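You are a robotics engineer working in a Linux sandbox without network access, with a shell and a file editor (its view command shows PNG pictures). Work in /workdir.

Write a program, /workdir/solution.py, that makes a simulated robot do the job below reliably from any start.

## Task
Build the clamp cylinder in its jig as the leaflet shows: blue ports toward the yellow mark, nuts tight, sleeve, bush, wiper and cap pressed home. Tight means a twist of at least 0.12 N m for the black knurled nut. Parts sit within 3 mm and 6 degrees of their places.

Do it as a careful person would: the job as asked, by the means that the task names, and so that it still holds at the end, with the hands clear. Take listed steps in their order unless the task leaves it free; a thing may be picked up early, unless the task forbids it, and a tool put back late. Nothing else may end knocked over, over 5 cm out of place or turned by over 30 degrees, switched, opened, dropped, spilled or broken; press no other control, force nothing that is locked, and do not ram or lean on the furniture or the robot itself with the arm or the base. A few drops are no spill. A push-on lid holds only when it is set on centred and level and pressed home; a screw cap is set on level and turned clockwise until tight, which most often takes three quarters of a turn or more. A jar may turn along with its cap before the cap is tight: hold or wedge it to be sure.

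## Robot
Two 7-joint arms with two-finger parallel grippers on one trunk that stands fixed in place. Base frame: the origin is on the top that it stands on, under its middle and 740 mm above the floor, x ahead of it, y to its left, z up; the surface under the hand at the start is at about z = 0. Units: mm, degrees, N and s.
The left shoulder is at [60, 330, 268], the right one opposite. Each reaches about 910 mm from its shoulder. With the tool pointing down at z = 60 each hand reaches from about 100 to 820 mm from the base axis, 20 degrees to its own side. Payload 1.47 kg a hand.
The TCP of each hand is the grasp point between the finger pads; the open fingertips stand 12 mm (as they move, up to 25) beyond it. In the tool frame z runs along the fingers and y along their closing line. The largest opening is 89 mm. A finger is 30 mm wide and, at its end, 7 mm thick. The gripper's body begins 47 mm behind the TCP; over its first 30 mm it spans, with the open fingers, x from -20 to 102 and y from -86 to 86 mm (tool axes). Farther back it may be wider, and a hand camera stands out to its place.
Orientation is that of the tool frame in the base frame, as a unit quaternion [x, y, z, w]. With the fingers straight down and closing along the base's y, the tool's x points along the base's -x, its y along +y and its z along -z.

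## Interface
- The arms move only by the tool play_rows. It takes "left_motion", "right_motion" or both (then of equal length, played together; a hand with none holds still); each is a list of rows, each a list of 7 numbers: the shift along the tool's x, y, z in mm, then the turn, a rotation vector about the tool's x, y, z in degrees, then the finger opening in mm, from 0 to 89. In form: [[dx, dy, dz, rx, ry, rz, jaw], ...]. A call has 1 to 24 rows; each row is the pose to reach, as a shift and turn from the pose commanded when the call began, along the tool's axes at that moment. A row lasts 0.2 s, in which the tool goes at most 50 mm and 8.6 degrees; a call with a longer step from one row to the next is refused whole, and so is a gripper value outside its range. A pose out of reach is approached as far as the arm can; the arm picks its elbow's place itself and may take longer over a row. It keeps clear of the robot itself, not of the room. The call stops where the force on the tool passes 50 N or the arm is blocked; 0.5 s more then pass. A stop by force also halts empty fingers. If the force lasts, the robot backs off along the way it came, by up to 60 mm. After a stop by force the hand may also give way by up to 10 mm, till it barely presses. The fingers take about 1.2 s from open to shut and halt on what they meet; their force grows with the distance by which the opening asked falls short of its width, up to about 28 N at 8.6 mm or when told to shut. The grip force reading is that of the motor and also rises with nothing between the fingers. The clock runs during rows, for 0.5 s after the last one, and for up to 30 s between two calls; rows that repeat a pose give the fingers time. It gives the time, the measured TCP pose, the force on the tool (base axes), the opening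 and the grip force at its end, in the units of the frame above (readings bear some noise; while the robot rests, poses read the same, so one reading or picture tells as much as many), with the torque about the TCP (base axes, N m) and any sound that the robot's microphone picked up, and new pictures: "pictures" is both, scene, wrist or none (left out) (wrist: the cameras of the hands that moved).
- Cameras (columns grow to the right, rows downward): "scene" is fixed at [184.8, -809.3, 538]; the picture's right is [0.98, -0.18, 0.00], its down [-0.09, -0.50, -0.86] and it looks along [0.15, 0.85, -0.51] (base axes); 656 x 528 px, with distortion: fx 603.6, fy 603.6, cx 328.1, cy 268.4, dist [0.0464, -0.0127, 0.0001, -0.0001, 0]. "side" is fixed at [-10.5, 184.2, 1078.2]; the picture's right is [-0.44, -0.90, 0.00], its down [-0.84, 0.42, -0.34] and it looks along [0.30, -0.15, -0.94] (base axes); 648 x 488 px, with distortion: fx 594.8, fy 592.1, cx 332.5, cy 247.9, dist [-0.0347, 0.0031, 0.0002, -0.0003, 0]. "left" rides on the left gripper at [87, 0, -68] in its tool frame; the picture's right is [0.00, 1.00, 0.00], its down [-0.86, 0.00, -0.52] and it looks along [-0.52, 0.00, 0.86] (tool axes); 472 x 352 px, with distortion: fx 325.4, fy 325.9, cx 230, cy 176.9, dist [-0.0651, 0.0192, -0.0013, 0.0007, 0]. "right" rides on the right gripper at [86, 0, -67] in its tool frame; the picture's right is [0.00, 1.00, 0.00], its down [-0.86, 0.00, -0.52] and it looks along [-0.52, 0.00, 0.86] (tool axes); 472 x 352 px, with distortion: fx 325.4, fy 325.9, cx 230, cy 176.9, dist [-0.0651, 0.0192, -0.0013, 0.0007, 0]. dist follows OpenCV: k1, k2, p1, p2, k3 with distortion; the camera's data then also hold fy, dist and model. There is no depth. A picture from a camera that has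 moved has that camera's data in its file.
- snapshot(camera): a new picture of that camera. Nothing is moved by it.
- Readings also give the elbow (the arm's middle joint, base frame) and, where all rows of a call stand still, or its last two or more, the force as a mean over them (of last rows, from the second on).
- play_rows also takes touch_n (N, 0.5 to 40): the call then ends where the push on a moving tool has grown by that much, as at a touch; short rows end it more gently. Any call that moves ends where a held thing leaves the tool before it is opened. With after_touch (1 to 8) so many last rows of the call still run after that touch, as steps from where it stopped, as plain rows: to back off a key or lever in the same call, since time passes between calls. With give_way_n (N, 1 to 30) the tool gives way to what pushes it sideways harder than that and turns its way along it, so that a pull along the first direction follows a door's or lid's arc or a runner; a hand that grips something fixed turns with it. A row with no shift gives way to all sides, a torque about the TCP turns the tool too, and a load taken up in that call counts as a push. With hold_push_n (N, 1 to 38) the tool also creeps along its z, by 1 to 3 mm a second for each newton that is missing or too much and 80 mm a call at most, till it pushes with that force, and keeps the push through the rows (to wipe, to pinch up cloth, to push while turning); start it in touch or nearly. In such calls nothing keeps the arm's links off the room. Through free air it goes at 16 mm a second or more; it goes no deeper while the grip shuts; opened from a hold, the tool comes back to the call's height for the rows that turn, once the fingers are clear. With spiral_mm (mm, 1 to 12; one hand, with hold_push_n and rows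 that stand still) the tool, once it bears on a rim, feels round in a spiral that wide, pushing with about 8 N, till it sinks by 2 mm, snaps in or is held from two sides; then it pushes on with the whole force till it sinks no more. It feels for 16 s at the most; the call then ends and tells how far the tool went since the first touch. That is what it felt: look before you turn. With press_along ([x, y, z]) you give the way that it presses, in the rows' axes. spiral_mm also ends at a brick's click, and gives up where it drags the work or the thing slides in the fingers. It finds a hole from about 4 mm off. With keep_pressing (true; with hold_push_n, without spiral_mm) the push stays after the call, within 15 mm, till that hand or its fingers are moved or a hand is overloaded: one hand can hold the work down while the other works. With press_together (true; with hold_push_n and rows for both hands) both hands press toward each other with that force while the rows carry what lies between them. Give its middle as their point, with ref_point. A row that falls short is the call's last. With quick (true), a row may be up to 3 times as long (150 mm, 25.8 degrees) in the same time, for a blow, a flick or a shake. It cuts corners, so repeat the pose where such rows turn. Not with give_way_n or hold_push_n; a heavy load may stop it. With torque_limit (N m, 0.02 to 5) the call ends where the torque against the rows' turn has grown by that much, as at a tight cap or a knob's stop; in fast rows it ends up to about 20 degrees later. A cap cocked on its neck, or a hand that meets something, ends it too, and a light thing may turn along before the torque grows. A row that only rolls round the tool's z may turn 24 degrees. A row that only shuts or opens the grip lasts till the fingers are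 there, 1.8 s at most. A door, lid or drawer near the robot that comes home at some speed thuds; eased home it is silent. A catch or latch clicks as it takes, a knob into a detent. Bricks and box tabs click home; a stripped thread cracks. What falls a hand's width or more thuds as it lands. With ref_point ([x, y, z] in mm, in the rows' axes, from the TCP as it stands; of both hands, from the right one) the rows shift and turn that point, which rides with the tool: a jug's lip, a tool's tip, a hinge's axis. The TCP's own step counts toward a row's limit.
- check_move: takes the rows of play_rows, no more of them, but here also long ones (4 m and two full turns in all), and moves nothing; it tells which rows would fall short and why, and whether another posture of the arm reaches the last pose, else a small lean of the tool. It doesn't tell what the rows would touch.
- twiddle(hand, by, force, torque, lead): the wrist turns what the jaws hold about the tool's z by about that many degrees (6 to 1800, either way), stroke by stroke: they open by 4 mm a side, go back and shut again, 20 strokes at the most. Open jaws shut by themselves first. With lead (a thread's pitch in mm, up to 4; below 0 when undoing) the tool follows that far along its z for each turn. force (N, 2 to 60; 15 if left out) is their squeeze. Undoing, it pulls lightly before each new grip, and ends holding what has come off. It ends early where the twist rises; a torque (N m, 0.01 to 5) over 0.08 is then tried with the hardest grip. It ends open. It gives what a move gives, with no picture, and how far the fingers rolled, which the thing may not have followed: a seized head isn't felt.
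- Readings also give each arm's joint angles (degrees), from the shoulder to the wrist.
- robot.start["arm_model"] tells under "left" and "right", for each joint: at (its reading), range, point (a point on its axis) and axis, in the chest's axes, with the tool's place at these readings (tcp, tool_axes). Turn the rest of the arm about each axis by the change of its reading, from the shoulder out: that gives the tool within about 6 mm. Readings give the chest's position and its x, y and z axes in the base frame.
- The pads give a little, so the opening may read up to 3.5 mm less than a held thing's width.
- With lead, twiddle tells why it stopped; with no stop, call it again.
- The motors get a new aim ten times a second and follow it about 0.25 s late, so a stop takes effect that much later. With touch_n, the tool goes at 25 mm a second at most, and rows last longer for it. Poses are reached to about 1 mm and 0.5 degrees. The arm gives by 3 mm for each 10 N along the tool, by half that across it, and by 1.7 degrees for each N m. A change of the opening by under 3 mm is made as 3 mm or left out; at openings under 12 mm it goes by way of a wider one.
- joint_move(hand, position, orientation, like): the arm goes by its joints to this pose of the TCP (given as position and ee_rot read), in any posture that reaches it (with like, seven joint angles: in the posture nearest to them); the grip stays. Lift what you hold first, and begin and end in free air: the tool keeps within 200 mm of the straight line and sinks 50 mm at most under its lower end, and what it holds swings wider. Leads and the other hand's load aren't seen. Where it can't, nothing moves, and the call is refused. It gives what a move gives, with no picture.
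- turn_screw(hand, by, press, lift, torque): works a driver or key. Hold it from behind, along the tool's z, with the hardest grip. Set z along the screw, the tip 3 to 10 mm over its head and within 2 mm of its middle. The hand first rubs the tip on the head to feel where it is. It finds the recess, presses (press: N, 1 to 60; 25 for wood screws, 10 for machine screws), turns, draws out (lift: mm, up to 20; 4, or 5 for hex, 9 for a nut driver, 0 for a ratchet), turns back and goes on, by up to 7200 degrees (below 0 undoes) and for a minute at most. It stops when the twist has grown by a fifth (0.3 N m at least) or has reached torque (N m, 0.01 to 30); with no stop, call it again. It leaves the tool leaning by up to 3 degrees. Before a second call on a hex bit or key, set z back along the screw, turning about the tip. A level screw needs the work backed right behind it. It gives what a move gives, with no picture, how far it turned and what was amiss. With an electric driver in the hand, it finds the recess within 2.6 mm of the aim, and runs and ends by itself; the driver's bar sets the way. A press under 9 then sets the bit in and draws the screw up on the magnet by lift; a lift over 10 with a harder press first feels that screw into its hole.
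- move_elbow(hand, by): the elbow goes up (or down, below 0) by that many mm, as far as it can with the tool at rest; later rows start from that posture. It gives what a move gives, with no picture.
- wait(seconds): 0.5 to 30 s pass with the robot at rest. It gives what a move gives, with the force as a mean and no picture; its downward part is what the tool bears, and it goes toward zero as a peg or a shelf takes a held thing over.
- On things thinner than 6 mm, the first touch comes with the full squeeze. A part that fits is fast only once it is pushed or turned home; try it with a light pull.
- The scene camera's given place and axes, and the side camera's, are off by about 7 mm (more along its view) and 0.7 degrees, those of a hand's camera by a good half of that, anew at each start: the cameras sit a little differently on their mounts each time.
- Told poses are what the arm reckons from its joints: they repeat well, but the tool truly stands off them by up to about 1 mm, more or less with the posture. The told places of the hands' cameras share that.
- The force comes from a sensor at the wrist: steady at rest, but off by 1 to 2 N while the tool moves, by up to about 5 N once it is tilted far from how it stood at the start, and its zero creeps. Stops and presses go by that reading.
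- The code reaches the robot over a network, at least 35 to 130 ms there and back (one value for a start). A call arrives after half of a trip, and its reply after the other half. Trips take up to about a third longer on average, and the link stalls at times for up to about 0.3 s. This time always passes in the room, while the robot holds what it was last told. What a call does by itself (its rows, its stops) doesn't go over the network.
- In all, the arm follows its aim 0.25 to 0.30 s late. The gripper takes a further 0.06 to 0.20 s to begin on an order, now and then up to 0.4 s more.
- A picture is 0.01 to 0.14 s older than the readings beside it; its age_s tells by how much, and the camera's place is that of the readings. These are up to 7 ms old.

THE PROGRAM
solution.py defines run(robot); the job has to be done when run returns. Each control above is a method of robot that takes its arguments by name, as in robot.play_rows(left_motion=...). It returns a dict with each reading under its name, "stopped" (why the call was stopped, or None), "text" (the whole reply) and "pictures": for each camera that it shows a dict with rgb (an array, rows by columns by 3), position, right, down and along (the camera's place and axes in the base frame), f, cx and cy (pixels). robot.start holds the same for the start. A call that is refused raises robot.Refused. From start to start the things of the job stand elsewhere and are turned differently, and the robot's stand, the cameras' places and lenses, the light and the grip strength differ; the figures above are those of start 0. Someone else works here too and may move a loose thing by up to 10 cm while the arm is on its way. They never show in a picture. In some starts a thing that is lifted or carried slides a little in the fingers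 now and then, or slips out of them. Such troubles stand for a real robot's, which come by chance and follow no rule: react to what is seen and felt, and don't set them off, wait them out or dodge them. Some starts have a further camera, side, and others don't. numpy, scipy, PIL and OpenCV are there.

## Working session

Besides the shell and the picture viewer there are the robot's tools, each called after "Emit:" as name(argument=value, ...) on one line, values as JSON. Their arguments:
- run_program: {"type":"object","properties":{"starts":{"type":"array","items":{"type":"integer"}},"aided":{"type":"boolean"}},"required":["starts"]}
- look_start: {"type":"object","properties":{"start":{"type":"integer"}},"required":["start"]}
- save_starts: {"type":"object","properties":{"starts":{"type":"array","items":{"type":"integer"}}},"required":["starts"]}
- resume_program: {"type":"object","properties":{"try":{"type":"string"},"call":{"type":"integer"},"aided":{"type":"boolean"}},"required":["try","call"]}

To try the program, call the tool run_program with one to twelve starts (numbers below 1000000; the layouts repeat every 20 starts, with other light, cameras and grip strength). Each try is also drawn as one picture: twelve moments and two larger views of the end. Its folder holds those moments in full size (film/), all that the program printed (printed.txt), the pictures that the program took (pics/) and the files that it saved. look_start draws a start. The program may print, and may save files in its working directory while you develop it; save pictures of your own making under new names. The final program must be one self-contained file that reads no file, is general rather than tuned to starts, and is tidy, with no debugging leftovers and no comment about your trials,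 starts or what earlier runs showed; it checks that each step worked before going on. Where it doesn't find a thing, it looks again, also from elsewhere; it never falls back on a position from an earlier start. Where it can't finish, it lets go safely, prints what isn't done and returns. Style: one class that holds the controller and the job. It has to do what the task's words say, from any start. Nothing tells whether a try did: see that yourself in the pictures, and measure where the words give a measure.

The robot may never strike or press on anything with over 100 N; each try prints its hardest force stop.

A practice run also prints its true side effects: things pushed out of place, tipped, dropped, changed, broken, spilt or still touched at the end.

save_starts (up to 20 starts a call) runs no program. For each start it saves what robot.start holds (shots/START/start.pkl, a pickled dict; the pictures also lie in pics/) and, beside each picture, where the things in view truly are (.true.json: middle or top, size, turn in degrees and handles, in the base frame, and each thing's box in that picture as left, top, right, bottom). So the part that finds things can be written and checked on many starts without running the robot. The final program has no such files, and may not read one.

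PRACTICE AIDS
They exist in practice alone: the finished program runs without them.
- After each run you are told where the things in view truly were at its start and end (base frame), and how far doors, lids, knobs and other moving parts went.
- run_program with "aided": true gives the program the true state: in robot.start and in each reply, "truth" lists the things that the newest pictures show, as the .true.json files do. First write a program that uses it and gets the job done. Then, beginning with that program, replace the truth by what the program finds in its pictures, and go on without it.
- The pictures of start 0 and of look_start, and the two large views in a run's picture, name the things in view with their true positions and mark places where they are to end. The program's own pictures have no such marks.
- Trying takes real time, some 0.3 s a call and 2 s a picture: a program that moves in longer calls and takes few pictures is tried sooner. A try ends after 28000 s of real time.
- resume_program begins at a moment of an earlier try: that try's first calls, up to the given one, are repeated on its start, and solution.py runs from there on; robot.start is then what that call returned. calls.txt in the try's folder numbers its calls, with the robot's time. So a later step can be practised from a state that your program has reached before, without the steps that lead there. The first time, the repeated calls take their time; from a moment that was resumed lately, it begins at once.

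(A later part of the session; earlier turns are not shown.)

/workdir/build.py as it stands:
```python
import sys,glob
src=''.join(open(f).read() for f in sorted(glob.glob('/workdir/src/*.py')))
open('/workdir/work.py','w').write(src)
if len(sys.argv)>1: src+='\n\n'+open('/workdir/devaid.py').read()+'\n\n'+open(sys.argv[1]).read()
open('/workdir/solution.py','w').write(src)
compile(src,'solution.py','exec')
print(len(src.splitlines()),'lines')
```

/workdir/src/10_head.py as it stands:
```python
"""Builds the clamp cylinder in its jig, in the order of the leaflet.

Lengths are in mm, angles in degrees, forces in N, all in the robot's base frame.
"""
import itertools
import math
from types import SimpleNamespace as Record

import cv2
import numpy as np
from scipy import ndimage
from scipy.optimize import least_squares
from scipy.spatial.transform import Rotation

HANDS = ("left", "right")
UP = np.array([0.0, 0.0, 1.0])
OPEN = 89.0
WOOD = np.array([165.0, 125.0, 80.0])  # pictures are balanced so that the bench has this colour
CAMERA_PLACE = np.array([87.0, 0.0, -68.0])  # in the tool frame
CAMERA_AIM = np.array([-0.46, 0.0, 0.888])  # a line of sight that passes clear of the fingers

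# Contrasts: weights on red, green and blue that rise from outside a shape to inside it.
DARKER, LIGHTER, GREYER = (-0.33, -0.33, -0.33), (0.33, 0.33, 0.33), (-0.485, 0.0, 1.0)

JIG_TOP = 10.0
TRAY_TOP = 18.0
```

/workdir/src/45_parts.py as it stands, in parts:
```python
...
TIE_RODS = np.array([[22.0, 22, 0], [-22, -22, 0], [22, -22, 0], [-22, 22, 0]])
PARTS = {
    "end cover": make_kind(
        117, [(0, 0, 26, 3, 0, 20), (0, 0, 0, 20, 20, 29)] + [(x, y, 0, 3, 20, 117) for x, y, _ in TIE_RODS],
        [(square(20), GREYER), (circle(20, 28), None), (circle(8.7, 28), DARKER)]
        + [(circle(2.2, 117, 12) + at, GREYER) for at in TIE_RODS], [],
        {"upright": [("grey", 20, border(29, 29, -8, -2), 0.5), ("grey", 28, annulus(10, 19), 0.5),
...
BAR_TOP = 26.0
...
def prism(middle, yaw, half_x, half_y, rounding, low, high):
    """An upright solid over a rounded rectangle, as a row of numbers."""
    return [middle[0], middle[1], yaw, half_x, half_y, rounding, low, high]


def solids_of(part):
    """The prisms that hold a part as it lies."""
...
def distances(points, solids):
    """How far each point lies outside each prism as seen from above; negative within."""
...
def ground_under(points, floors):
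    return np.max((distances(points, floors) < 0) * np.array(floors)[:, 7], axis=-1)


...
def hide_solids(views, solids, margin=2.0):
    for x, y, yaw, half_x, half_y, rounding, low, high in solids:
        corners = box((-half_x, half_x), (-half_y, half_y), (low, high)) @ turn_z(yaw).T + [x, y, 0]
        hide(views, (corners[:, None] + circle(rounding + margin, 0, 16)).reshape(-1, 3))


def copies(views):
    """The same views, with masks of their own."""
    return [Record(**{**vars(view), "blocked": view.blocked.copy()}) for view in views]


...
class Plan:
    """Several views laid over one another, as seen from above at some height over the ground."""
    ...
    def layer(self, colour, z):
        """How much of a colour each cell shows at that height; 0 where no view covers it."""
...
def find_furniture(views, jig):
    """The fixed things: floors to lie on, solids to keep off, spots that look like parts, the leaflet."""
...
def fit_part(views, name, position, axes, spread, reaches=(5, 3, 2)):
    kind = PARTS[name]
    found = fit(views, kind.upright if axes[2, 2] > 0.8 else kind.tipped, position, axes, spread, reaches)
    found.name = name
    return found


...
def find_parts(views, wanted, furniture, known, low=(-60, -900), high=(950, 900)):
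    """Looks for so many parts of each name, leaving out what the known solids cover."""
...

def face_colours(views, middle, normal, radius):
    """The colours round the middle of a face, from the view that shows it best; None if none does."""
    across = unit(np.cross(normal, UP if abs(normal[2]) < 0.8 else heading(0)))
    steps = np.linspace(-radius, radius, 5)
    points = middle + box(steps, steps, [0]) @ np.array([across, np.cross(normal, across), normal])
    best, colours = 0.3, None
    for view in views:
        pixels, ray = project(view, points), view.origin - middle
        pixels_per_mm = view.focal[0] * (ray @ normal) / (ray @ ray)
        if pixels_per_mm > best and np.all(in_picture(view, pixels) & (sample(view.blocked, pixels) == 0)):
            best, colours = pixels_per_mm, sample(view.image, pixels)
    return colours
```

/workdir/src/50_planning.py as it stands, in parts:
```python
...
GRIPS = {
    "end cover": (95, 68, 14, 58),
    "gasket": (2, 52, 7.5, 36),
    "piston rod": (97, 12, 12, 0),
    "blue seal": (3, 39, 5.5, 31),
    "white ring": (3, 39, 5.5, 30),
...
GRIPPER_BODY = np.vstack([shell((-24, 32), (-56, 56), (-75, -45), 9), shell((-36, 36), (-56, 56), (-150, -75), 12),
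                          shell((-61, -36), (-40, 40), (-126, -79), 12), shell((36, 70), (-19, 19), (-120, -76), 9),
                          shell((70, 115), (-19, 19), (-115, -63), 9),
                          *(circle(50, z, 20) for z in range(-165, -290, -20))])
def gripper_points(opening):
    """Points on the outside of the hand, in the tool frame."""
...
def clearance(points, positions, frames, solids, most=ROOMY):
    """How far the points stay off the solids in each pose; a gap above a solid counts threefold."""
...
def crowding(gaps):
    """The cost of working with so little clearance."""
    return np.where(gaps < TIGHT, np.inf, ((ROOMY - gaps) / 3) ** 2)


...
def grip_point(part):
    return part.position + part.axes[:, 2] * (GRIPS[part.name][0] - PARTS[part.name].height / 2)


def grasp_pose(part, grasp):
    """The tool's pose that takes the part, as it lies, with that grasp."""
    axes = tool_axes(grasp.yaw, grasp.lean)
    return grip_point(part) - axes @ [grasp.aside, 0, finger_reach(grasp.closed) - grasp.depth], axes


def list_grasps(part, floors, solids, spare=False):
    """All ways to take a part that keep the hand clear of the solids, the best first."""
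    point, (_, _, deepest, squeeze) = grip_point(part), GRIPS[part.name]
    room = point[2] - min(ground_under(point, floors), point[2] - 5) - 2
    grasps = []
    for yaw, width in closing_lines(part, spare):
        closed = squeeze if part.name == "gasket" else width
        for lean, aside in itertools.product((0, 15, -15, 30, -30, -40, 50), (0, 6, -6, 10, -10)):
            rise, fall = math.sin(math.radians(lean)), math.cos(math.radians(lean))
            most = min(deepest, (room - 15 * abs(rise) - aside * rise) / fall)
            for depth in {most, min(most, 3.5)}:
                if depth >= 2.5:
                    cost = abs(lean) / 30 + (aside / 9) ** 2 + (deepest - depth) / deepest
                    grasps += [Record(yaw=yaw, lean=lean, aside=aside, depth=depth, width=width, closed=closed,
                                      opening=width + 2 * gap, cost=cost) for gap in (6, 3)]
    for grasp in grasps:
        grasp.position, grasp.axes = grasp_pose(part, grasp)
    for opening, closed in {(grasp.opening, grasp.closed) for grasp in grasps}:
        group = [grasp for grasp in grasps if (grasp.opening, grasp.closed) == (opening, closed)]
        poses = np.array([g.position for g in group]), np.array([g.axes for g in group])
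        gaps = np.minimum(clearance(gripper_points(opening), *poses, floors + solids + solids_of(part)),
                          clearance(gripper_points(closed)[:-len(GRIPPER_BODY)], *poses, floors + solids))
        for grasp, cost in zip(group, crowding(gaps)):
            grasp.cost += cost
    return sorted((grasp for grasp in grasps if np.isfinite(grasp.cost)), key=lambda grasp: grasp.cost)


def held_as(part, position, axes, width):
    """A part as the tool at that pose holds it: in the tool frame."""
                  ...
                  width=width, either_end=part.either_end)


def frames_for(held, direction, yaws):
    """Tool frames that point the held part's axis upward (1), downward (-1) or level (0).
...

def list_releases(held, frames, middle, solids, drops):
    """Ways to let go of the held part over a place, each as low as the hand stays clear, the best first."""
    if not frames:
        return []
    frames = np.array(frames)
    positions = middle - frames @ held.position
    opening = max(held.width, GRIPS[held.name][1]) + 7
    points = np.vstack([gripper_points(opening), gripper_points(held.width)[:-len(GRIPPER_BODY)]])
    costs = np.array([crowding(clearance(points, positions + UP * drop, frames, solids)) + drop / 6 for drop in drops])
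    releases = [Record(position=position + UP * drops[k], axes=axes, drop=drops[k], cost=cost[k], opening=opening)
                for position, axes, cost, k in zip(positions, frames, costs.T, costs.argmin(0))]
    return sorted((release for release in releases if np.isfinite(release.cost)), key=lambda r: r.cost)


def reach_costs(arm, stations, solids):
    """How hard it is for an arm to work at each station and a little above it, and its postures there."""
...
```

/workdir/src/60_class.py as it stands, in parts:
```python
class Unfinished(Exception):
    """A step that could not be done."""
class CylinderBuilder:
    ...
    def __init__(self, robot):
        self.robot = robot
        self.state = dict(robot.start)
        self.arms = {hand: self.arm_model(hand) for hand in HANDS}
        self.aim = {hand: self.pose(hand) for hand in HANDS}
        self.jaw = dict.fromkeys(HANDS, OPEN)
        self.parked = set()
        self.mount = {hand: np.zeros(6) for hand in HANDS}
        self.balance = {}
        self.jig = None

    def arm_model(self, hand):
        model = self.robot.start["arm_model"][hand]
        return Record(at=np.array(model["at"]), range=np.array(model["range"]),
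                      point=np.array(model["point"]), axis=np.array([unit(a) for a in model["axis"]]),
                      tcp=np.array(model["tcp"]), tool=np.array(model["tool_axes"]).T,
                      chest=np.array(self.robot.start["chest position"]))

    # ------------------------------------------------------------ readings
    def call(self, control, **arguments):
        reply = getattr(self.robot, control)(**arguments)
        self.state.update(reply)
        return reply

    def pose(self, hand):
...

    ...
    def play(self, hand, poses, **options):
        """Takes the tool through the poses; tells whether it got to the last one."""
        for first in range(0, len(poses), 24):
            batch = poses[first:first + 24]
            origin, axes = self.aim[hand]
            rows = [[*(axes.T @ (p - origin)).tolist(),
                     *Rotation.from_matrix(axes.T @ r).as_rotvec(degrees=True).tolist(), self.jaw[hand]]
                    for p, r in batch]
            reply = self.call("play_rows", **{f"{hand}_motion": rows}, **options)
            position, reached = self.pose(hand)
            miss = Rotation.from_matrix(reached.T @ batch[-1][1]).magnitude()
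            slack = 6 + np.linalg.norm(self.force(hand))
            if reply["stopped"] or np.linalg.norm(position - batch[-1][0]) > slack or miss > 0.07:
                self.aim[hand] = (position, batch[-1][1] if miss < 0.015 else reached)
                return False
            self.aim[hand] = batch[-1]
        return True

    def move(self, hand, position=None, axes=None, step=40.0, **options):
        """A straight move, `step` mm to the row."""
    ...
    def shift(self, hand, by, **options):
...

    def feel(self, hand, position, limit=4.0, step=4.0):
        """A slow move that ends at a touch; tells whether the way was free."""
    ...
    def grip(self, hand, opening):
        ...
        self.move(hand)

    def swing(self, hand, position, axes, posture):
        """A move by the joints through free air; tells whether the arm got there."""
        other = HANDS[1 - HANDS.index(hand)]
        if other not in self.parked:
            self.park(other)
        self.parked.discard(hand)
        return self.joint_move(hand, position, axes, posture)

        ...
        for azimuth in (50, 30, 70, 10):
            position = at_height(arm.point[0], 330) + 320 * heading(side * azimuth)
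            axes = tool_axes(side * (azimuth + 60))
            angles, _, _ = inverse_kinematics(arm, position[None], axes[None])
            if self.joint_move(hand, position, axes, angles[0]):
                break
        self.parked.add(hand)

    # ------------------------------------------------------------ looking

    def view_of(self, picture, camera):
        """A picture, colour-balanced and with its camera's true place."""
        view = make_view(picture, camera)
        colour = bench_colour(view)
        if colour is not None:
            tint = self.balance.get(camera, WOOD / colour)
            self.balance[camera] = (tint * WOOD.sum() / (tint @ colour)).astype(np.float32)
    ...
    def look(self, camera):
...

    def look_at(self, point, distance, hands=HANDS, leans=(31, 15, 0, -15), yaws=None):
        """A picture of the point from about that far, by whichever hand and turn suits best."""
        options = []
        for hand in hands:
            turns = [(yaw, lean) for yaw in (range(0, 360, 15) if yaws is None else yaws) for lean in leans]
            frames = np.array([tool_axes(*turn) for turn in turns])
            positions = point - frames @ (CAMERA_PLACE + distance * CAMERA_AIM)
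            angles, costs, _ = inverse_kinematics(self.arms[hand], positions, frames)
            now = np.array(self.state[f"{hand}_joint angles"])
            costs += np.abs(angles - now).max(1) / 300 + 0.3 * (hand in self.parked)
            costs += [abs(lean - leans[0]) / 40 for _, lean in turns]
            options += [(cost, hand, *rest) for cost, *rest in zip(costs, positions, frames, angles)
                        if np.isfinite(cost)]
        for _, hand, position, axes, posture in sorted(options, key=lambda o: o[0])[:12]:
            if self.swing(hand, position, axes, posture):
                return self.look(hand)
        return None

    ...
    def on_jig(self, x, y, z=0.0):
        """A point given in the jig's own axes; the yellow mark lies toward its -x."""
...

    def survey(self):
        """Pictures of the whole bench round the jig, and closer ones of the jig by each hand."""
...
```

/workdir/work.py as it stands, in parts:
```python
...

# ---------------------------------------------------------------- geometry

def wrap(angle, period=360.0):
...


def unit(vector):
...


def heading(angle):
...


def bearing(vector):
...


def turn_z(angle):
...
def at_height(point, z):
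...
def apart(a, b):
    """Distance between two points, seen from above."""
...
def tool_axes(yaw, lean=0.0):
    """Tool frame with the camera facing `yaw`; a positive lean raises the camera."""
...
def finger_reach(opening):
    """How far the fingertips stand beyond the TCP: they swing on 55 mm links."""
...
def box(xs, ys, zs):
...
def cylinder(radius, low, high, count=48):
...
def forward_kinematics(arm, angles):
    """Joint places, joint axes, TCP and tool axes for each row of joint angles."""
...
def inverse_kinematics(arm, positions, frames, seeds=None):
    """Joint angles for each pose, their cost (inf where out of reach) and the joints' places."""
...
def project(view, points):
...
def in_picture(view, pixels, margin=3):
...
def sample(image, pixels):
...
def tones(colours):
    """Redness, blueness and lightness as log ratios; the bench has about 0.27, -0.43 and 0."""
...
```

```bash
cd /workdir && df -h . | tail -1
python3 - <<'E'
p='/workdir/src/60_class.py'; s=open(p).read()
s=s.replace('''        self.jig = None

''','''        self.jig = None
        self.jig_by = {}  # the jig's middle as each hand's camera sees it
        self.views = []  # the latest pictures of the bench
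        self.furniture = Record(floors=[], solids=[], spots=[], leaflets=[])
        self.bare = np.zeros((0, 3))  # points at which the bench was seen to be bare
        self.loose, self.built, self.held = [], [], None
        self.snaps = 0

''',1)
s=s.replace('''        self.state.update(reply)
        return reply''','''        self.state.update(reply)
        self.snaps += "snap" in str(reply.get("heard", ""))
        return reply''')
a=s.index('    def swing('); b=s.index('    # ------------------------------------------------------------ looking')
s=s[:a]+'''    def posture(self, hand):
        return np.array(self.state[f"{hand}_joint angles"], float)

    def carried(self, hand):
        """Points on the hand and on what it holds, in the tool frame."""
        points = gripper_points(self.jaw[hand])
        if self.held and self.held.hand == hand:
            kind = PARTS[self.held.name]
            hull = cylinder(1.4 * kind.radius, -kind.height / 2, kind.height / 2, 12)
            points = np.vstack([points, hull @ self.held.axes.T + self.held.position])
        return points

    def high_over(self, hand, position, axes, posture):
        """A place over the given one from which the arm can swing across everything, and its posture."""
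        tallest = max([130] + [solid[7] for part in self.loose + self.built for solid in solids_of(part)])
        height = max(position[2], tallest + 55 - (self.carried(hand) @ axes[2]).min())
        inward = heading(bearing(self.arms[hand].point[0] - position))
        tops = np.array([at_height(position, height) + pull * inward for pull in (0, 30, 60, 100, 150, -60)])
        angles, costs, _ = inverse_kinematics(self.arms[hand], tops, np.array([axes] * len(tops)), [posture] * len(tops))
        first = np.argmax(np.isfinite(costs))
        return tops[first], angles[first]

    def rise(self, hand):
        position, axes = self.aim[hand]
        top, _ = self.high_over(hand, position, axes, self.posture(hand))
        if apart(top, position) > 1:
            self.move(hand, at_height(position, min(top[2], position[2] + 80)))
        if top[2] > position[2] + 1:
            self.move(hand, top)

    def joint_move(self, hand, position, axes, posture):
        try:
            self.call("joint_move", hand=hand, position=np.asarray(position, float).tolist(),
                      orientation=Rotation.from_matrix(axes).as_quat().tolist(), like=posture.tolist())
        except self.robot.Refused:
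            return False
        arrived = np.linalg.norm(self.pose(hand)[0] - position) < 5
        self.aim[hand] = (np.asarray(position, float), axes) if arrived else self.pose(hand)
        return arrived

    def swing(self, hand, position, axes, posture, detours=2):
        """A move by the joints high over the bench, by a detour where the direct way is not open."""
        arm = self.arms[hand]
        path = np.linspace(self.posture(hand), posture, 17)
        _, _, places, frames = forward_kinematics(arm, path)
        gaps = clearance(self.carried(hand), places, frames, self.obstacles(), 30)
        if gaps.min() >= min(gaps[0], gaps[-1], 25) - 2 and self.joint_move(hand, position, axes, posture):
            return True
        if detours == 0:
            return False
        out = places[8] - at_height(arm.point[0], places[8, 2])
        via = at_height(arm.point[0], max(places[8, 2], 360)) + unit(out) * np.clip(np.linalg.norm(out), 300, 440)
        angles, costs, _ = inverse_kinematics(arm, via[None], frames[8:9], path[8:9])
        via, angles = (via, angles[0]) if np.isfinite(costs[0]) else (places[8], path[8])
        return (self.swing(hand, via, frames[8], angles, detours - 1)
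                and self.swing(hand, position, axes, posture, detours - 1))

    def come_down(self, hand, position, axes, posture):
        """Brings the tool to a pose from above; tells whether it got there."""
        other = HANDS[1 - HANDS.index(hand)]
        if other not in self.parked:
            self.park(other)
        self.parked.discard(hand)
        self.rise(hand)
        top, posture = self.high_over(hand, position, axes, posture)
        if not self.swing(hand, top, axes, posture):
            return False
        return np.linalg.norm(top - position) < 1 or self.move(hand, position)

    def park(self, hand):
        """Takes a hand out of the way, high up at its own side."""
        self.rise(hand)
        arm = self.arms[hand]
        side = np.sign(arm.point[0, 1])
        for azimuth in (50, 30, 70, 10):
            position = at_height(arm.point[0], 330) + 320 * heading(side * azimuth)
            axes = tool_axes(side * (azimuth + 60))
            if self.swing(hand, position, axes, inverse_kinematics(arm, position[None], axes[None])[0][0]):
                break
        self.parked.add(hand)

'''+s[b:]
s=s.replace('''            now = np.array(self.state[f"{hand}_joint angles"])
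            costs += np.abs(angles - now).max(1) / 300 + 0.3 * (hand in self.parked)
''','''            costs += np.abs(angles - self.posture(hand)).max(1) / 300 + 0.3 * (hand in self.parked)
            costs[clearance(gripper_points(OPEN), positions, frames, self.obstacles(), 30) < 25] = np.inf
''')
s=s.replace('''            if self.swing(hand, position, axes, posture):
                return self.look(hand)''','''            if self.come_down(hand, position, axes, posture):
                if self.jaw[hand] < OPEN:
                    self.grip(hand, OPEN)
                return self.look(hand)''')
s=s.rstrip()+'\n\n'
open(p,'w').write(s)
E
cat > src/70_job.py <<'E'
    # ------------------------------------------------------------ keeping track of the bench

    def arm_bases(self):
        return ([prism(self.arms[hand].point[0], 0, 0, 0, 68, 0, 60) for hand in HANDS]
                + [prism(self.arms[hand].point[0], 0, 0, 0, 60, 0, 200) for hand in HANDS]
                + [prism((20, 0), 0, 0, 0, 58, 0, 200)])

    def things(self, without=None):
        """The solids of everything that stands on the bench."""
        parts = [part for part in self.loose + self.built if part is not without]
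        return self.furniture.floors + self.furniture.solids + [s for part in parts for s in solids_of(part)]

    def obstacles(self, without=None):
        return self.things(without) + self.arm_bases()

    def missing(self):
        """How many parts of each name have not been located."""
        known = [part.name for part in self.loose + self.built + [self.held] if part]
        return {name: kind.count - known.count(name) for name, kind in PARTS.items()}

    def add_parts(self, views, *window):
        """Takes note of the missing parts that the views show; doubtful ones get a closer look."""
        known = self.arm_bases() + [solid for part in self.loose + self.built for solid in solids_of(part)]
        found = find_parts(views, self.missing(), self.furniture, known, *window)
        for part in found:
            part.either_end, part.oriented, part.failures = part.name in ("nut", "sleeve"), False, []
        self.loose += found
        for part in found:
            if part.quality < 0.95:
                view = self.look_at(part.position, 240, leans=(15, 0, 31))
                if view and not self.measure(part, [view]):
                    self.loose.remove(part)
                    self.furniture.spots.append(prism(part.position, 0, 0, 0, 4, *[part.position[2]] * 2))

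    def take_stock(self):
        self.views = self.survey()
        self.furniture = find_furniture(self.views, self.jig)
        plan = Plan(self.views, (100, -600), (700, 600), 5.0)
        self.bare = plan.points[ndimage.uniform_filter(plan.layer("wood", 0), 9) > 0.9]
        self.add_parts(self.views)
        self.search(self.jig.middle, lambda: not any(self.missing().values()))

    def search(self, near, satisfied):
        """Looks for missing parts from more and more places, round a point first."""
        spots = [self.on_jig(x, y) for x in (-250, -60, 130, 320) for y in range(-600, 601, 200)]
        spots = [at_height(near, 0)] * 2 + sorted(spots, key=lambda spot: apart(spot, near))
        views = []
        for k, spot in enumerate(spot for spot in spots if spot[0] > 0):
            if satisfied():
                return
            side = np.arange(0, 180, 15) + 180 * (k % 2)
            view = (self.look_at(spot, 330, leans=(15, 31, 0, -15), yaws=side)
                    or self.look_at(spot, 440, leans=(0, 15, 31, -15, 50)))
            if view:
                views.append(view)
                self.add_parts(views[-4:], spot[:2] - 260, spot[:2] + 260)

    def measure(self, part, views):
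        """Refines a loose part's pose from close views; tells whether it is there."""
        views = copies(views)
        hide_solids(views, self.furniture.spots[:6], 1.0)
        found = refit(views, part, self.furniture.floors)
        if found.match < 0.33 or found.seen < 12:
            return False
        part.position, part.axes = found.position, found.axes
        return True

    def orient(self, part):
        """Finds a cover's port, or the cap's open end, and turns the part's axes accordingly."""
        kind = PARTS[part.name]
        if part.oriented or not (kind.period or part.name == "cap"):
            return
        views = list(self.views)
        turns = ([turn_z(90 * quarter) for quarter in range(4)] if kind.period
                 else [np.eye(3), np.diag([1.0, -1, -1])])
        for attempt in range(2 * len(turns) + 1):
            verdicts = [shows_mark(views, part, part.axes @ turn) for turn in turns]
            if True in verdicts or (verdicts.count(None) == 1 and len(turns) == 2):
                part.axes = part.axes @ turns[verdicts.index(True in verdicts or None)]
                part.oriented = True
                return
            unseen = [turn for turn, verdict in zip(turns, verdicts) if verdict is None] or turns
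            middle, normal = marked_face(part, part.axes @ unseen[attempt % len(unseen)])
            view = self.look_at(middle, 230, leans=(0, -15, 15, -30), yaws=bearing(-normal) + np.arange(-45, 46, 15))
            if view and not self.measure(part, [view]):
                self.loose.remove(part)
                return
            views += [view] if view else []
        raise Unfinished(f"it could not be seen which way round the {part.name} lies")

    # ------------------------------------------------------------ planning

    def seat(self, step, corner=(0, 0, 0)):
        """The step's part as it is to sit; a cover's x runs through its port."""
        position = self.on_jig(*corner) + UP * (step.foot + PARTS[step.name].height / 2)
        return Record(name=step.name, position=position, axes=turn_z(self.jig.yaw + 180), corner=np.array(corner))

    def ways_to_seat(self, held, step, without=None):
        """The ways to let go of the held part over its place in the cylinder."""
        corners = [(0, 0, 0)]
        if step.name == "nut":
            taken = [tuple(part.corner) for part in self.built]
            corners = [corner for corner in map(tuple, TIE_RODS) if corner not in taken]
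        releases = []
        for seat in (self.seat(step, corner) for corner in corners):
            if PARTS[step.name].period:
                frames = [seat.axes @ held.axes.T]
            else:
                frames = [frame for end in ((1, -1) if held.either_end else (1,))
                          for frame in frames_for(held, end, self.jig.yaw + np.arange(0, 360, 15))]
            for release in list_releases(held, frames, seat.position, self.obstacles(without), step.drops):
                release.seat = seat
                releases.append(release)
        return releases

    def ways_aside(self, held, upside_down, upright, near, without=None):
        """The ways to set the held part down on a free piece of the bench; never upside down if it can lie."""
        kind, solids = PARTS[held.name], self.obstacles(without)[1:]
        room = np.minimum(distances(self.bare, solids).min(1), np.linalg.norm(self.bare - self.jig.middle, axis=1) - 90)
        room = room - max(kind.radius, 0 if upright else kind.height / 2)
        shoulders = np.array([self.arms[hand].point[0] for hand in HANDS])
        spans = np.linalg.norm(self.bare[:, None] - shoulders, axis=2)
        costs = (np.maximum(75 - room, 0) / 20 + np.linalg.norm(self.bare - near, axis=1) / 400
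                 + np.maximum(spans.max(1) - 620, 0) / 150 + np.maximum(300 - spans.min(1), 0) / 50)
        costs[room < 15] = np.inf
        releases = []
        for _ in range(4):
            spot, cost = self.bare[costs.argmin()], costs.min()
            costs[np.linalg.norm(self.bare - spot, axis=1) < 70] = np.inf
            for end, extra in ((0, 0), (-1, 6)) if upside_down else ((int(upright), 0),):
                middle = spot + UP * (kind.height / 2 if end else kind.radius)
                for release in list_releases(held, frames_for(held, end, range(0, 360, 30)), middle,
                                             self.obstacles(without), (0, 2, 5)):
                    release.cost += cost + extra
                    releases.append(release)
        return releases

    def in_reach(self, hand, stations, without=None):
        """The stations that the hand reaches, each with its posture and whole cost, the best first."""
        if not stations:
            return []
        costs, postures = reach_costs(self.arms[hand], stations, self.things(without))
        options = [Record(**{**vars(station), "hand": hand, "posture": posture, "cost": station.cost + cost})
                   for station, cost, posture in zip(stations, costs, postures) if np.isfinite(station.cost + cost)]
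        return sorted(options, key=lambda option: option.cost)

    def choose_grasp(self, part, onward, spare=False):
        """The best grasp of a part from which `onward(held)` has a way to go on; None if there is none."""
        distinct = {}
        for grasp in list_grasps(part, self.furniture.floors, self.obstacles(part), spare):
            distinct.setdefault((grasp.yaw, grasp.lean, grasp.aside), grasp)
        grasps = [grasp for hand in HANDS for grasp in self.in_reach(hand, list(distinct.values()), part)]
        for grasp in grasps:
            grasp.cost += sum(2 * (hand == grasp.hand) + 3 * (abs(wrap(yaw - grasp.yaw, 180)) < 20 and lean == grasp.lean)
                              for hand, yaw, lean in part.failures)
        best, least, onward_costs = None, np.inf, {}
        round_and_upright = abs(part.axes[2, 2]) > 0.8 and not PARTS[part.name].period
        for grasp in sorted(grasps, key=lambda grasp: grasp.cost):
            if grasp.cost > least - 0.3:
                break
            key = (grasp.hand, grasp.lean, grasp.aside, 0 if round_and_upright else grasp.yaw)
            if key not in onward_costs:
                held = held_as(part, grasp.position, grasp.axes, grasp.closed)
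                onward_costs[key] = min([r.cost for r in self.in_reach(grasp.hand, onward(held), part)] + [np.inf])
            if grasp.cost + onward_costs[key] < least:
                best, least = grasp, grasp.cost + onward_costs[key]
        return best

    # ------------------------------------------------------------ picking and setting down

    def pick(self, part, grasp):
        """Takes a part, measuring it again on the way down; tells whether the hand holds it."""
        hand, views = grasp.hand, []
        top = max(solid[7] for solid in solids_of(part))
        near = max(40, top + 20 - grip_point(part)[2] + grasp.depth)
        part.failures.append((hand, grasp.yaw, grasp.lean))
        if not self.come_down(hand, grasp.position + UP * (near + 55), grasp.axes, grasp.posture):
            return False
        self.jaw[hand] = grasp.opening
        for height in (near + 55, near):
            position, axes = grasp_pose(part, grasp)
            if not self.move(hand, position + UP * height, axes, step=20):
                return False
            views.append(self.look(hand))
            before = Record(**vars(part))
            if not self.measure(part, views):
                self.loose.remove(part)
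                self.search(part.position, lambda: not self.missing()[part.name])
                return False
            lengthwise = 0 if abs(part.axes[2, 2]) > 0.8 else 2
            turned_by = wrap(bearing(part.axes[:, lengthwise]) - bearing(before.axes[:, lengthwise]))
            grasp.yaw += turned_by
            if apart(part.position, before.position) > 6 or abs(turned_by) > 20:
                part.failures.pop()
                return False
        position, axes = grasp_pose(part, grasp)
        self.move(hand, position + UP * 25, axes, step=10)
        self.feel(hand, position, 5.0)
        if np.linalg.norm(self.pose(hand)[0] - position) > 2.5:
            return False
        self.grip(hand, GRIPS[part.name][3] + grasp.width - GRIPS[part.name][1])
        self.move(hand)
        if not self.jaw[hand] + 1.5 * (part.name != "gasket") - 1 < self.opening(hand) < grasp.width + 2.5:
            self.grip(hand, grasp.opening)
            return False
        self.held = held_as(part, *self.pose(hand), self.opening(hand))
        self.held.position[1] = 0
        self.held.hand, self.held.oriented, self.held.came_from = hand, part.oriented, part.position
        self.loose.remove(part)
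        self.shift(hand, UP * 15, step=8)
        return True

    def still_held(self):
        """Tells whether the fingers still have the part; if not, it is looked for."""
        held = self.held
        if self.opening(held.hand) > held.width - 2:
            return True
        return self.give_up_held()

    def give_up_held(self):
        held, self.held = self.held, None
        self.search(self.pose(held.hand)[0], lambda: not self.missing()[held.name])
        return False

    def let_go(self, opening):
        """Opens the hand; gives the part at the place where it was let go."""
        held, self.held = self.held, None
        position, axes = self.pose(held.hand)
        self.grip(held.hand, opening)
        self.move(held.hand)
        return Record(name=held.name, position=position + axes @ held.position, axes=axes @ held.axes,
                      either_end=held.either_end, oriented=held.oriented, failures=[])

    def put_aside(self, upside_down, upright):
        """Sets the held part down on the bench."""
        held, hand = self.held, self.held.hand
        for release in self.in_reach(hand, self.ways_aside(held, upside_down, upright, held.came_from))[:6]:
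            arrived = self.come_down(hand, release.position + UP * 20, release.axes, release.posture)
            if not self.still_held():
                return
            if arrived:
                self.feel(hand, release.position - UP * 1.5, 3.0)
                part = self.let_go(release.opening)
                part.position[2] -= release.drop
                self.loose.append(part)
                self.shift(hand, UP * 20, step=10)
                return
        raise Unfinished(f"no free place was found for the {held.name}")

    def move_aside(self, part):
        """Moves a loose part to a free place; tells whether there was a way to try it."""
        lie = part.axes[2, 2] < -0.8, part.axes[2, 2] > 0.8
        grasp = self.choose_grasp(part, lambda held: self.ways_aside(held, *lie, part.position, part), spare=True)
        if grasp and self.pick(part, grasp):
            self.put_aside(*lie)
        return grasp is not None

    def clear_jig(self):
        """Takes away the parts that lie on the jig, where the cylinder would cover or shield them."""
        for _ in range(16):
            in_the_way = [part for part in self.loose
                          if distances(self.jig.middle, solids_of(part)).min() < 62]
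            if not in_the_way:
                return
            if not any(map(self.move_aside, sorted(in_the_way, key=lambda p: (len(p.failures), -p.position[2])))):
                break
        if any(distances(self.jig.middle, solids_of(part)).min() < 43 for part in self.loose):
            raise Unfinished("the jig could not be cleared")

    def fetch(self, step):
        """Gets the step's part into a hand so that it can be put in; tells whether that is done."""
        if not any(part.name == step.name for part in self.loose):
            self.search(self.jig.middle, lambda: any(part.name == step.name for part in self.loose))
        parts = sorted((part for part in self.loose if part.name == step.name),
                       key=lambda part: (len(part.failures), part.either_end, apart(part.position, self.jig.middle)))
        if not parts:
            raise Unfinished(f"the {step.name} was not found")
        for part in parts:
            self.orient(part)
            if part not in self.loose:
                return False
            grasp = self.choose_grasp(part, lambda held: self.ways_to_seat(held, step, part))
            if grasp:
                return self.pick(part, grasp)
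        neighbours = sorted((other for other in self.loose if 0 < apart(other.position, parts[0].position) < 130),
                            key=lambda other: apart(other.position, parts[0].position))
        if not any(map(self.move_aside, parts + neighbours)):
            raise Unfinished(f"no way was found to take hold of the {step.name}")
        return False

    # ------------------------------------------------------------ putting parts in

    def lower(self, hand, goal, slack):
        """Lowers the held part, feeling round for the way where it is held up; gives how far above the goal it ends."""
        across = self.aim[hand][1][:, 1]
        ahead = np.cross(across, UP)
        centre, lowest, tries = np.array(goal), np.inf, 0
        target = centre
        while tries < len(FEELS):
            rest = self.force(hand)
            self.feel(hand, target)
            left = self.pose(hand)[0][2] - goal[2]
            if left < slack or self.opening(hand) < self.held.width - 2:
                break
            if left < lowest - 3:
                centre, lowest, tries = target, left, 0
            push = at_height(self.force(hand) - rest, 0)
            if np.linalg.norm(push) > 2 and tries < 4:
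                target = target + 0.7 * unit(push)
            else:
                target = centre + FEELS[tries][0] * ahead + FEELS[tries][1] * across
            tries += 1
            self.shift(hand, UP * 3)
            self.move(hand, at_height(target, self.aim[hand][0][2]))
        return left

    def insert(self, step):
        """Puts the held part into its place; tells whether it sits there."""
        held, hand = self.held, self.held.hand
        height = PARTS[step.name].height
        for release in self.in_reach(hand, self.ways_to_seat(held, step))[:6]:
            seat = release.seat
            hover = seat.position + UP * (step.entry + 22 - step.foot)
            arrived = self.come_down(hand, hover - release.axes @ held.position, release.axes, release.posture)
            if not self.still_held():
                return False
            if arrived:
                break
        else:
            up = (self.aim[hand][1] @ held.axes)[2, 2]
            self.put_aside(up < -0.8, up > 0.8)
            return False
        if (release.axes @ held.axes)[2, 2] < 0:
            held.axes = held.axes @ np.diag([1.0, -1, -1])
        view = self.look(hand)
        if not self.measure_held(view):
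            return self.give_up_held()
        target = self.measure_seat(view, seat)
        axes = squared(release.axes, held, target)
        home = target.position - axes @ held.position
        self.move(hand, home + UP * (step.entry + 5 - step.foot), axes, step=10)
        left = self.lower(hand, home + UP * (release.drop - 2 * (release.drop == 0)), step.slack)
        if not self.still_held():
            return False
        if left >= step.slack or (step.name == "nut" and left < 2.3):
            self.feel(hand, at_height(self.aim[hand][0], home[2] + step.entry + 5 - step.foot), 15.0, 6.0)
            if left < step.slack:
                held.axes, held.either_end = held.axes @ np.diag([1.0, -1, -1]), False
            if self.still_held():
                self.rise(hand)
                self.put_aside(False, step.name != "nut")
            return False
        self.let_go(release.opening)
        self.shift(hand, UP * 12, step=6)
        self.built.append(seat)
        self.rise(hand)
        self.look(hand)
        return True

    def measure_held(self, view):
        return True

    def measure_seat(self, view, seat):
        return Record(position=seat.position + self.jig_by[view.camera] - self.jig.middle, axes=seat.axes)

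    # ------------------------------------------------------------ pressing and screwing

    def station(self, poses):
        """Brings whichever hand suits best over one of the (position, axes, opening) poses; gives that one."""
        options = []
        for hand in HANDS:
            offset = self.jig_by[hand] - self.jig.middle
            stations = [Record(position=position + offset, axes=axes, opening=opening, cost=0.5 * (hand in self.parked))
                        for position, axes, opening in poses]
            for station in stations:
                gap = clearance(GRIPPER_BODY, station.position[None], station.axes[None], self.obstacles())
                station.cost += crowding(gap)[0]
            options += self.in_reach(hand, stations)
        for option in sorted(options, key=lambda option: option.cost)[:6]:
            lift = max(30, 195 - option.position[2])
            if self.come_down(option.hand, option.position + UP * lift, option.axes, option.posture):
                self.grip(option.hand, option.opening)
                return option
        raise Unfinished("the cylinder could not be reached")

    def push_down(self, hand, force):
        """Presses straight down for a moment, giving way to the sides."""
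        axes = self.aim[hand][1]
        self.call("play_rows", **{f"{hand}_motion": [[0, 0, 0, 0, 0, 0, self.jaw[hand]]] * 8}, hold_push_n=force,
                  press_along=(axes.T @ -UP).tolist(), give_way_n=1)

    def press_home(self, step, snaps_before):
        """Presses a part down with the fingertips until it snaps in."""
        top = self.on_jig(0, 0, step.foot + PARTS[step.name].height + 1.2)
        if step.name == "sleeve":
            frames = [tool_axes(self.jig.yaw + turn, -35) for turn in range(45, 360, 90)]
            poses = [(top - axes @ [14, 0, finger_reach(13.5) - 1], axes, 13.5) for axes in frames]
        else:
            opening = 0 if step.name == "cap" else 14
            poses = [(top + UP * finger_reach(opening), tool_axes(self.jig.yaw + turn), opening)
                     for turn in range(0, 360, 90)]
        for _ in range(3):
            if self.snaps > snaps_before:
                return
            station = self.station(poses)
            hand = station.hand
            self.look(hand)
            self.feel(hand, station.position + UP * 6, 3.0)
            self.feel(hand, station.position - UP * 4, 3.0, 1.5)
            for force in (10, 18, 26, 34):
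                if self.snaps == snaps_before:
                    self.push_down(hand, force)
            self.shift(hand, UP * 30, step=6)
            self.aim[hand] = self.pose(hand)
        if self.snaps == snaps_before:
            raise Unfinished(f"the {step.name} did not snap home")

    def over_nut(self, nut, height):
        """Brings open fingers down round a nut whose middle is at that height; gives the hand."""
        tangent = bearing(nut.position - self.jig.middle)
        position = at_height(nut.position, height + 21)
        station = self.station([(position, tool_axes(tangent + turn), 22) for turn in (0, 180)])
        self.look(station.hand)
        if not self.feel(station.hand, station.position):
            raise Unfinished("the fingers did not get round a nut")
        return station.hand

    def roll(self, hand, angle, **options):
        """Rolls the tool clockwise, following the thread."""
        position, axes = self.aim[hand]
        shares = np.arange(1, math.ceil(abs(angle) / 23.9) + 1) / math.ceil(abs(angle) / 23.9)
        return self.play(hand, [(position, axes @ turn_z(angle * share)) for share in shares], **options)

    def run_down(self, nut):
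        """Spins a nut down until it nearly bears on the cover."""
        hand = self.over_nut(nut, NUT_CAUGHT)
        self.roll(hand, -60)
        stroke = ([[0, 0, 0, 0, 0, 0, 13]] + [[0, 0, k / 15, 0, 0, 24 * k, 13] for k in (1, 2, 3, 4, 5, 5)]
                  + [[0, 0, 1 / 3, 0, 0, 24 * k, 21] for k in (5, 4, 3, 2, 1, 0)])
        for _ in range(17):
            if self.call("play_rows", **{f"{hand}_motion": stroke}, torque_limit=0.08)["stopped"]:
                break
        self.aim[hand] = self.pose(hand)
        self.grip(hand, 22)
        self.shift(hand, UP * 25, step=10)

    def tighten(self, nut):
        """Turns a nut until the twist is well over what is asked; gives how far it still went."""
        hand, rolled = self.over_nut(nut, nut.position[2] + 0.5), 0
        for _ in range(5):
            reply = self.call("twiddle", hand=hand, by=540, force=15, torque=0.2, lead=1)
            rolled += reply.get("fingers rolled", 0)
            if "torque asked for" in str(reply["stopped"]):
                break
        else:
            raise Unfinished("a nut did not get tight")
        self.aim[hand] = self.pose(hand)
        self.grip(hand, 22)
        self.shift(hand, UP * 25, step=10)
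        return rolled

    def tighten_all(self):
        """Tightens the nuts crosswise, and goes round again as long as one of them gives."""
        nuts = [part for corner in TIE_RODS for part in self.built if np.array_equal(part.corner, corner)]
        for _ in range(3):
            if max([self.tighten(nut) for nut in nuts]) < 40:
                return

    # ------------------------------------------------------------ the job

    def install(self, step):
        for _ in range(14):
            snaps = self.snaps
            if self.fetch(step) and self.insert(step):
                break
        else:
            raise Unfinished(f"the {step.name} could not be put in")
        if step.pressed:
            self.press_home(step, snaps)
        if step.name == "nut":
            self.run_down(self.built[-1])
            if [part.name for part in self.built].count("nut") == 4:
                self.tighten_all()

    def build(self):
        self.take_stock()
        self.clear_jig()
        for step in STEPS:
            self.install(step)
        for hand in HANDS:
            self.park(hand)
E
python3 - <<'E'
p='/workdir/src/45_parts.py'; s=open(p).read()
a=s.index('def face_colours(')
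s=s[:a]+'''def refit(views, part, floors):
    """A known part's pose from close views. One that lies flat keeps to its ground."""
    kind, up = PARTS[part.name], part.axes[2, 2]
    position, axes = part.position, part.axes
    ground = float(ground_under(position, floors))
    if abs(up) > 0.8:
        ground = BAR_TOP if kind.on_bar and position[2] - kind.height / 2 > (TRAY_TOP + BAR_TOP) / 2 else ground
        flat, turns = ground + kind.height / 2, (0, 0, 5 * bool(kind.period))
        axes = Rotation.align_vectors(np.sign(up) * UP, axes[:, 2])[0].as_matrix() @ axes
    else:
        flat, turns = ground + (13 if part.name == "piston rod" else kind.radius), (3, 3, 10)
    is_flat = abs(position[2] - flat) < 4
    found = fit_part(views, part.name, at_height(position, flat) if is_flat else position, axes,
                     (3, 3, 0.7 if is_flat else 3, *turns), (8, 4, 2))
    return found


def marked_face(part, axes):
    """The middle and normal of the face with a cover's port, or with the cap's opening, given its axes."""
    kind = PARTS[part.name]
    if kind.period:
        height = 10 if part.name == "end cover" else 18
        return part.position + axes @ [kind.radius, 0, height - kind.height / 2], axes[:, 0]
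    return part.position - axes[:, 2] * kind.height / 2, -axes[:, 2]


def shows_mark(views, part, axes):
    """Whether the part has its port or opening where these axes put it; None if no view shows that face."""
    middle, normal = marked_face(part, axes)
    if part.name == "cap":
        colours = face_colours(views, middle, normal, 2.5, 0.55)
        side = face_colours(views, part.position + UP * 6, UP, 4, 0.3) if abs(normal[2]) < 0.8 else colours
        if colours is None or side is None:
            return None
        return bool(np.median(colours[:, 0]) < min(85, 0.6 * np.median(side[:, 0]) if side is not colours else 85))
    colours = face_colours(views, middle, normal, 5, 0.25)
    if colours is None:
        return None
    red, blue, _ = tones(colours)
    return bool(np.percentile(blue - red, 80) > -0.17)


def face_colours(views, middle, normal, radius, least):
    """The colours round a face's middle in the view that shows it largest, in pixels a mm, if one does."""
    across = unit(np.cross(normal, UP if abs(normal[2]) < 0.8 else heading(0)))
    steps = np.linspace(-radius, radius, 5)
    points = middle + box(steps, steps, [0]) @ np.array([across, np.cross(normal, across), normal])
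    colours = None
    for view in views:
        pixels, ray = project(view, points), view.origin - middle
        size = view.focal[0] * (ray @ normal) / (ray @ ray)
        if size > least and np.all(in_picture(view, pixels) & (sample(view.blocked, pixels) == 0)):
            least, colours = size, sample(view.image, pixels)
    return colours


'''
open(p,'w').write(s)
p='/workdir/src/50_planning.py'; s=open(p).read()
s=s.replace("floors + solids + solids_of(part)","solids + solids_of(part)").replace("*poses, floors + solids))","*poses, solids))")
s=s.replace('''def list_releases(''','''def squared(axes, held, seat):
    """The tool axes nearest to the given ones that hold the part square to its seat."""
    if PARTS[held.name].period:
        return seat.axes @ held.axes.T
    return Rotation.align_vectors(UP, axes @ held.axes[:, 2])[0].as_matrix() @ axes


def list_releases(''')
s+='''# ---------------------------------------------------------------- the leaflet's steps

def make_step(name, foot, entry, fall=0, slack=4.5, pressed=False):
    """A part's foot comes to rest at `foot` and first meets the work at `entry`.

    It may slide down the last `fall` mm by itself, where the hand can't follow.
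    """
    return Record(name=name, foot=foot, entry=entry, drops=tuple(range(0, fall + 1, 2)), slack=slack, pressed=pressed)


NUT_CAUGHT = 128.0  # the middle of a nut that rests on the start of its thread
STEPS = [
    make_step("end cover", 10, 22),
    make_step("gasket", 30, 127, 50),
    make_step("piston rod", 27, 127),
    make_step("blue seal", 44, 154, 56),
    make_step("white ring", 50, 154, 56),
    make_step("piston plate", 56, 154, 56),
    make_step("sleeve", 62.5, 154, 56, pressed=True),
    make_step("barrel", 34, 154, 16),
    make_step("gasket", 90, 154, 16),
    make_step("rod cover", 85, 154),
    *[Record(**{**vars(make_step("nut", 112, 127, slack=8)), "drops": (2,)})] * 4,
    make_step("bush", 100, 154, 30, pressed=True),
    make_step("wiper", 123, 154, 16, pressed=True),
    make_step("cap", 141, 154, 4, slack=6, pressed=True),
]

# Where to try next when a part is held up: toward the camera, and along the closing line.
FEELS = ((1.3, 0), (-1.3, 0), (0, 1.2), (0, -1.2), (2.6, 0), (-2.6, 0), (1.4, 1.4), (-1.4, -1.4), (1.4, -1.4),
         (-1.4, 1.4), (0, 2.4), (0, -2.4), (3.8, 0), (-3.8, 0))


'''
open(p,'w').write(s)
p='/workdir/src/10_head.py'; s=open(p).read()
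s=s.replace("from types import SimpleNamespace as Record\n","from types import SimpleNamespace\n")
s=s.replace('''# ---------------------------------------------------------------- geometry''','''class Record(SimpleNamespace):
    """Named values; a record equals only itself."""

    __eq__, __hash__ = object.__eq__, object.__hash__


# ---------------------------------------------------------------- geometry''')
open(p,'w').write(s)
E
python3 build.py; grep -n "Record" devaid.py
```

```text
/dev/vda        252G  2.8G   79G   4% /
1809 lines
4:        if isinstance(v,Record) and hasattr(v,'image'):
5:            v=Record(**vars(v)); v.scale=max(1,v.image.max()/255); v.image=cv2.imencode('.png',(v.image/v.scale).round().astype(np.uint8))[1]; del v.blocked
15:        if isinstance(v,Record) and hasattr(v,'image'):
```

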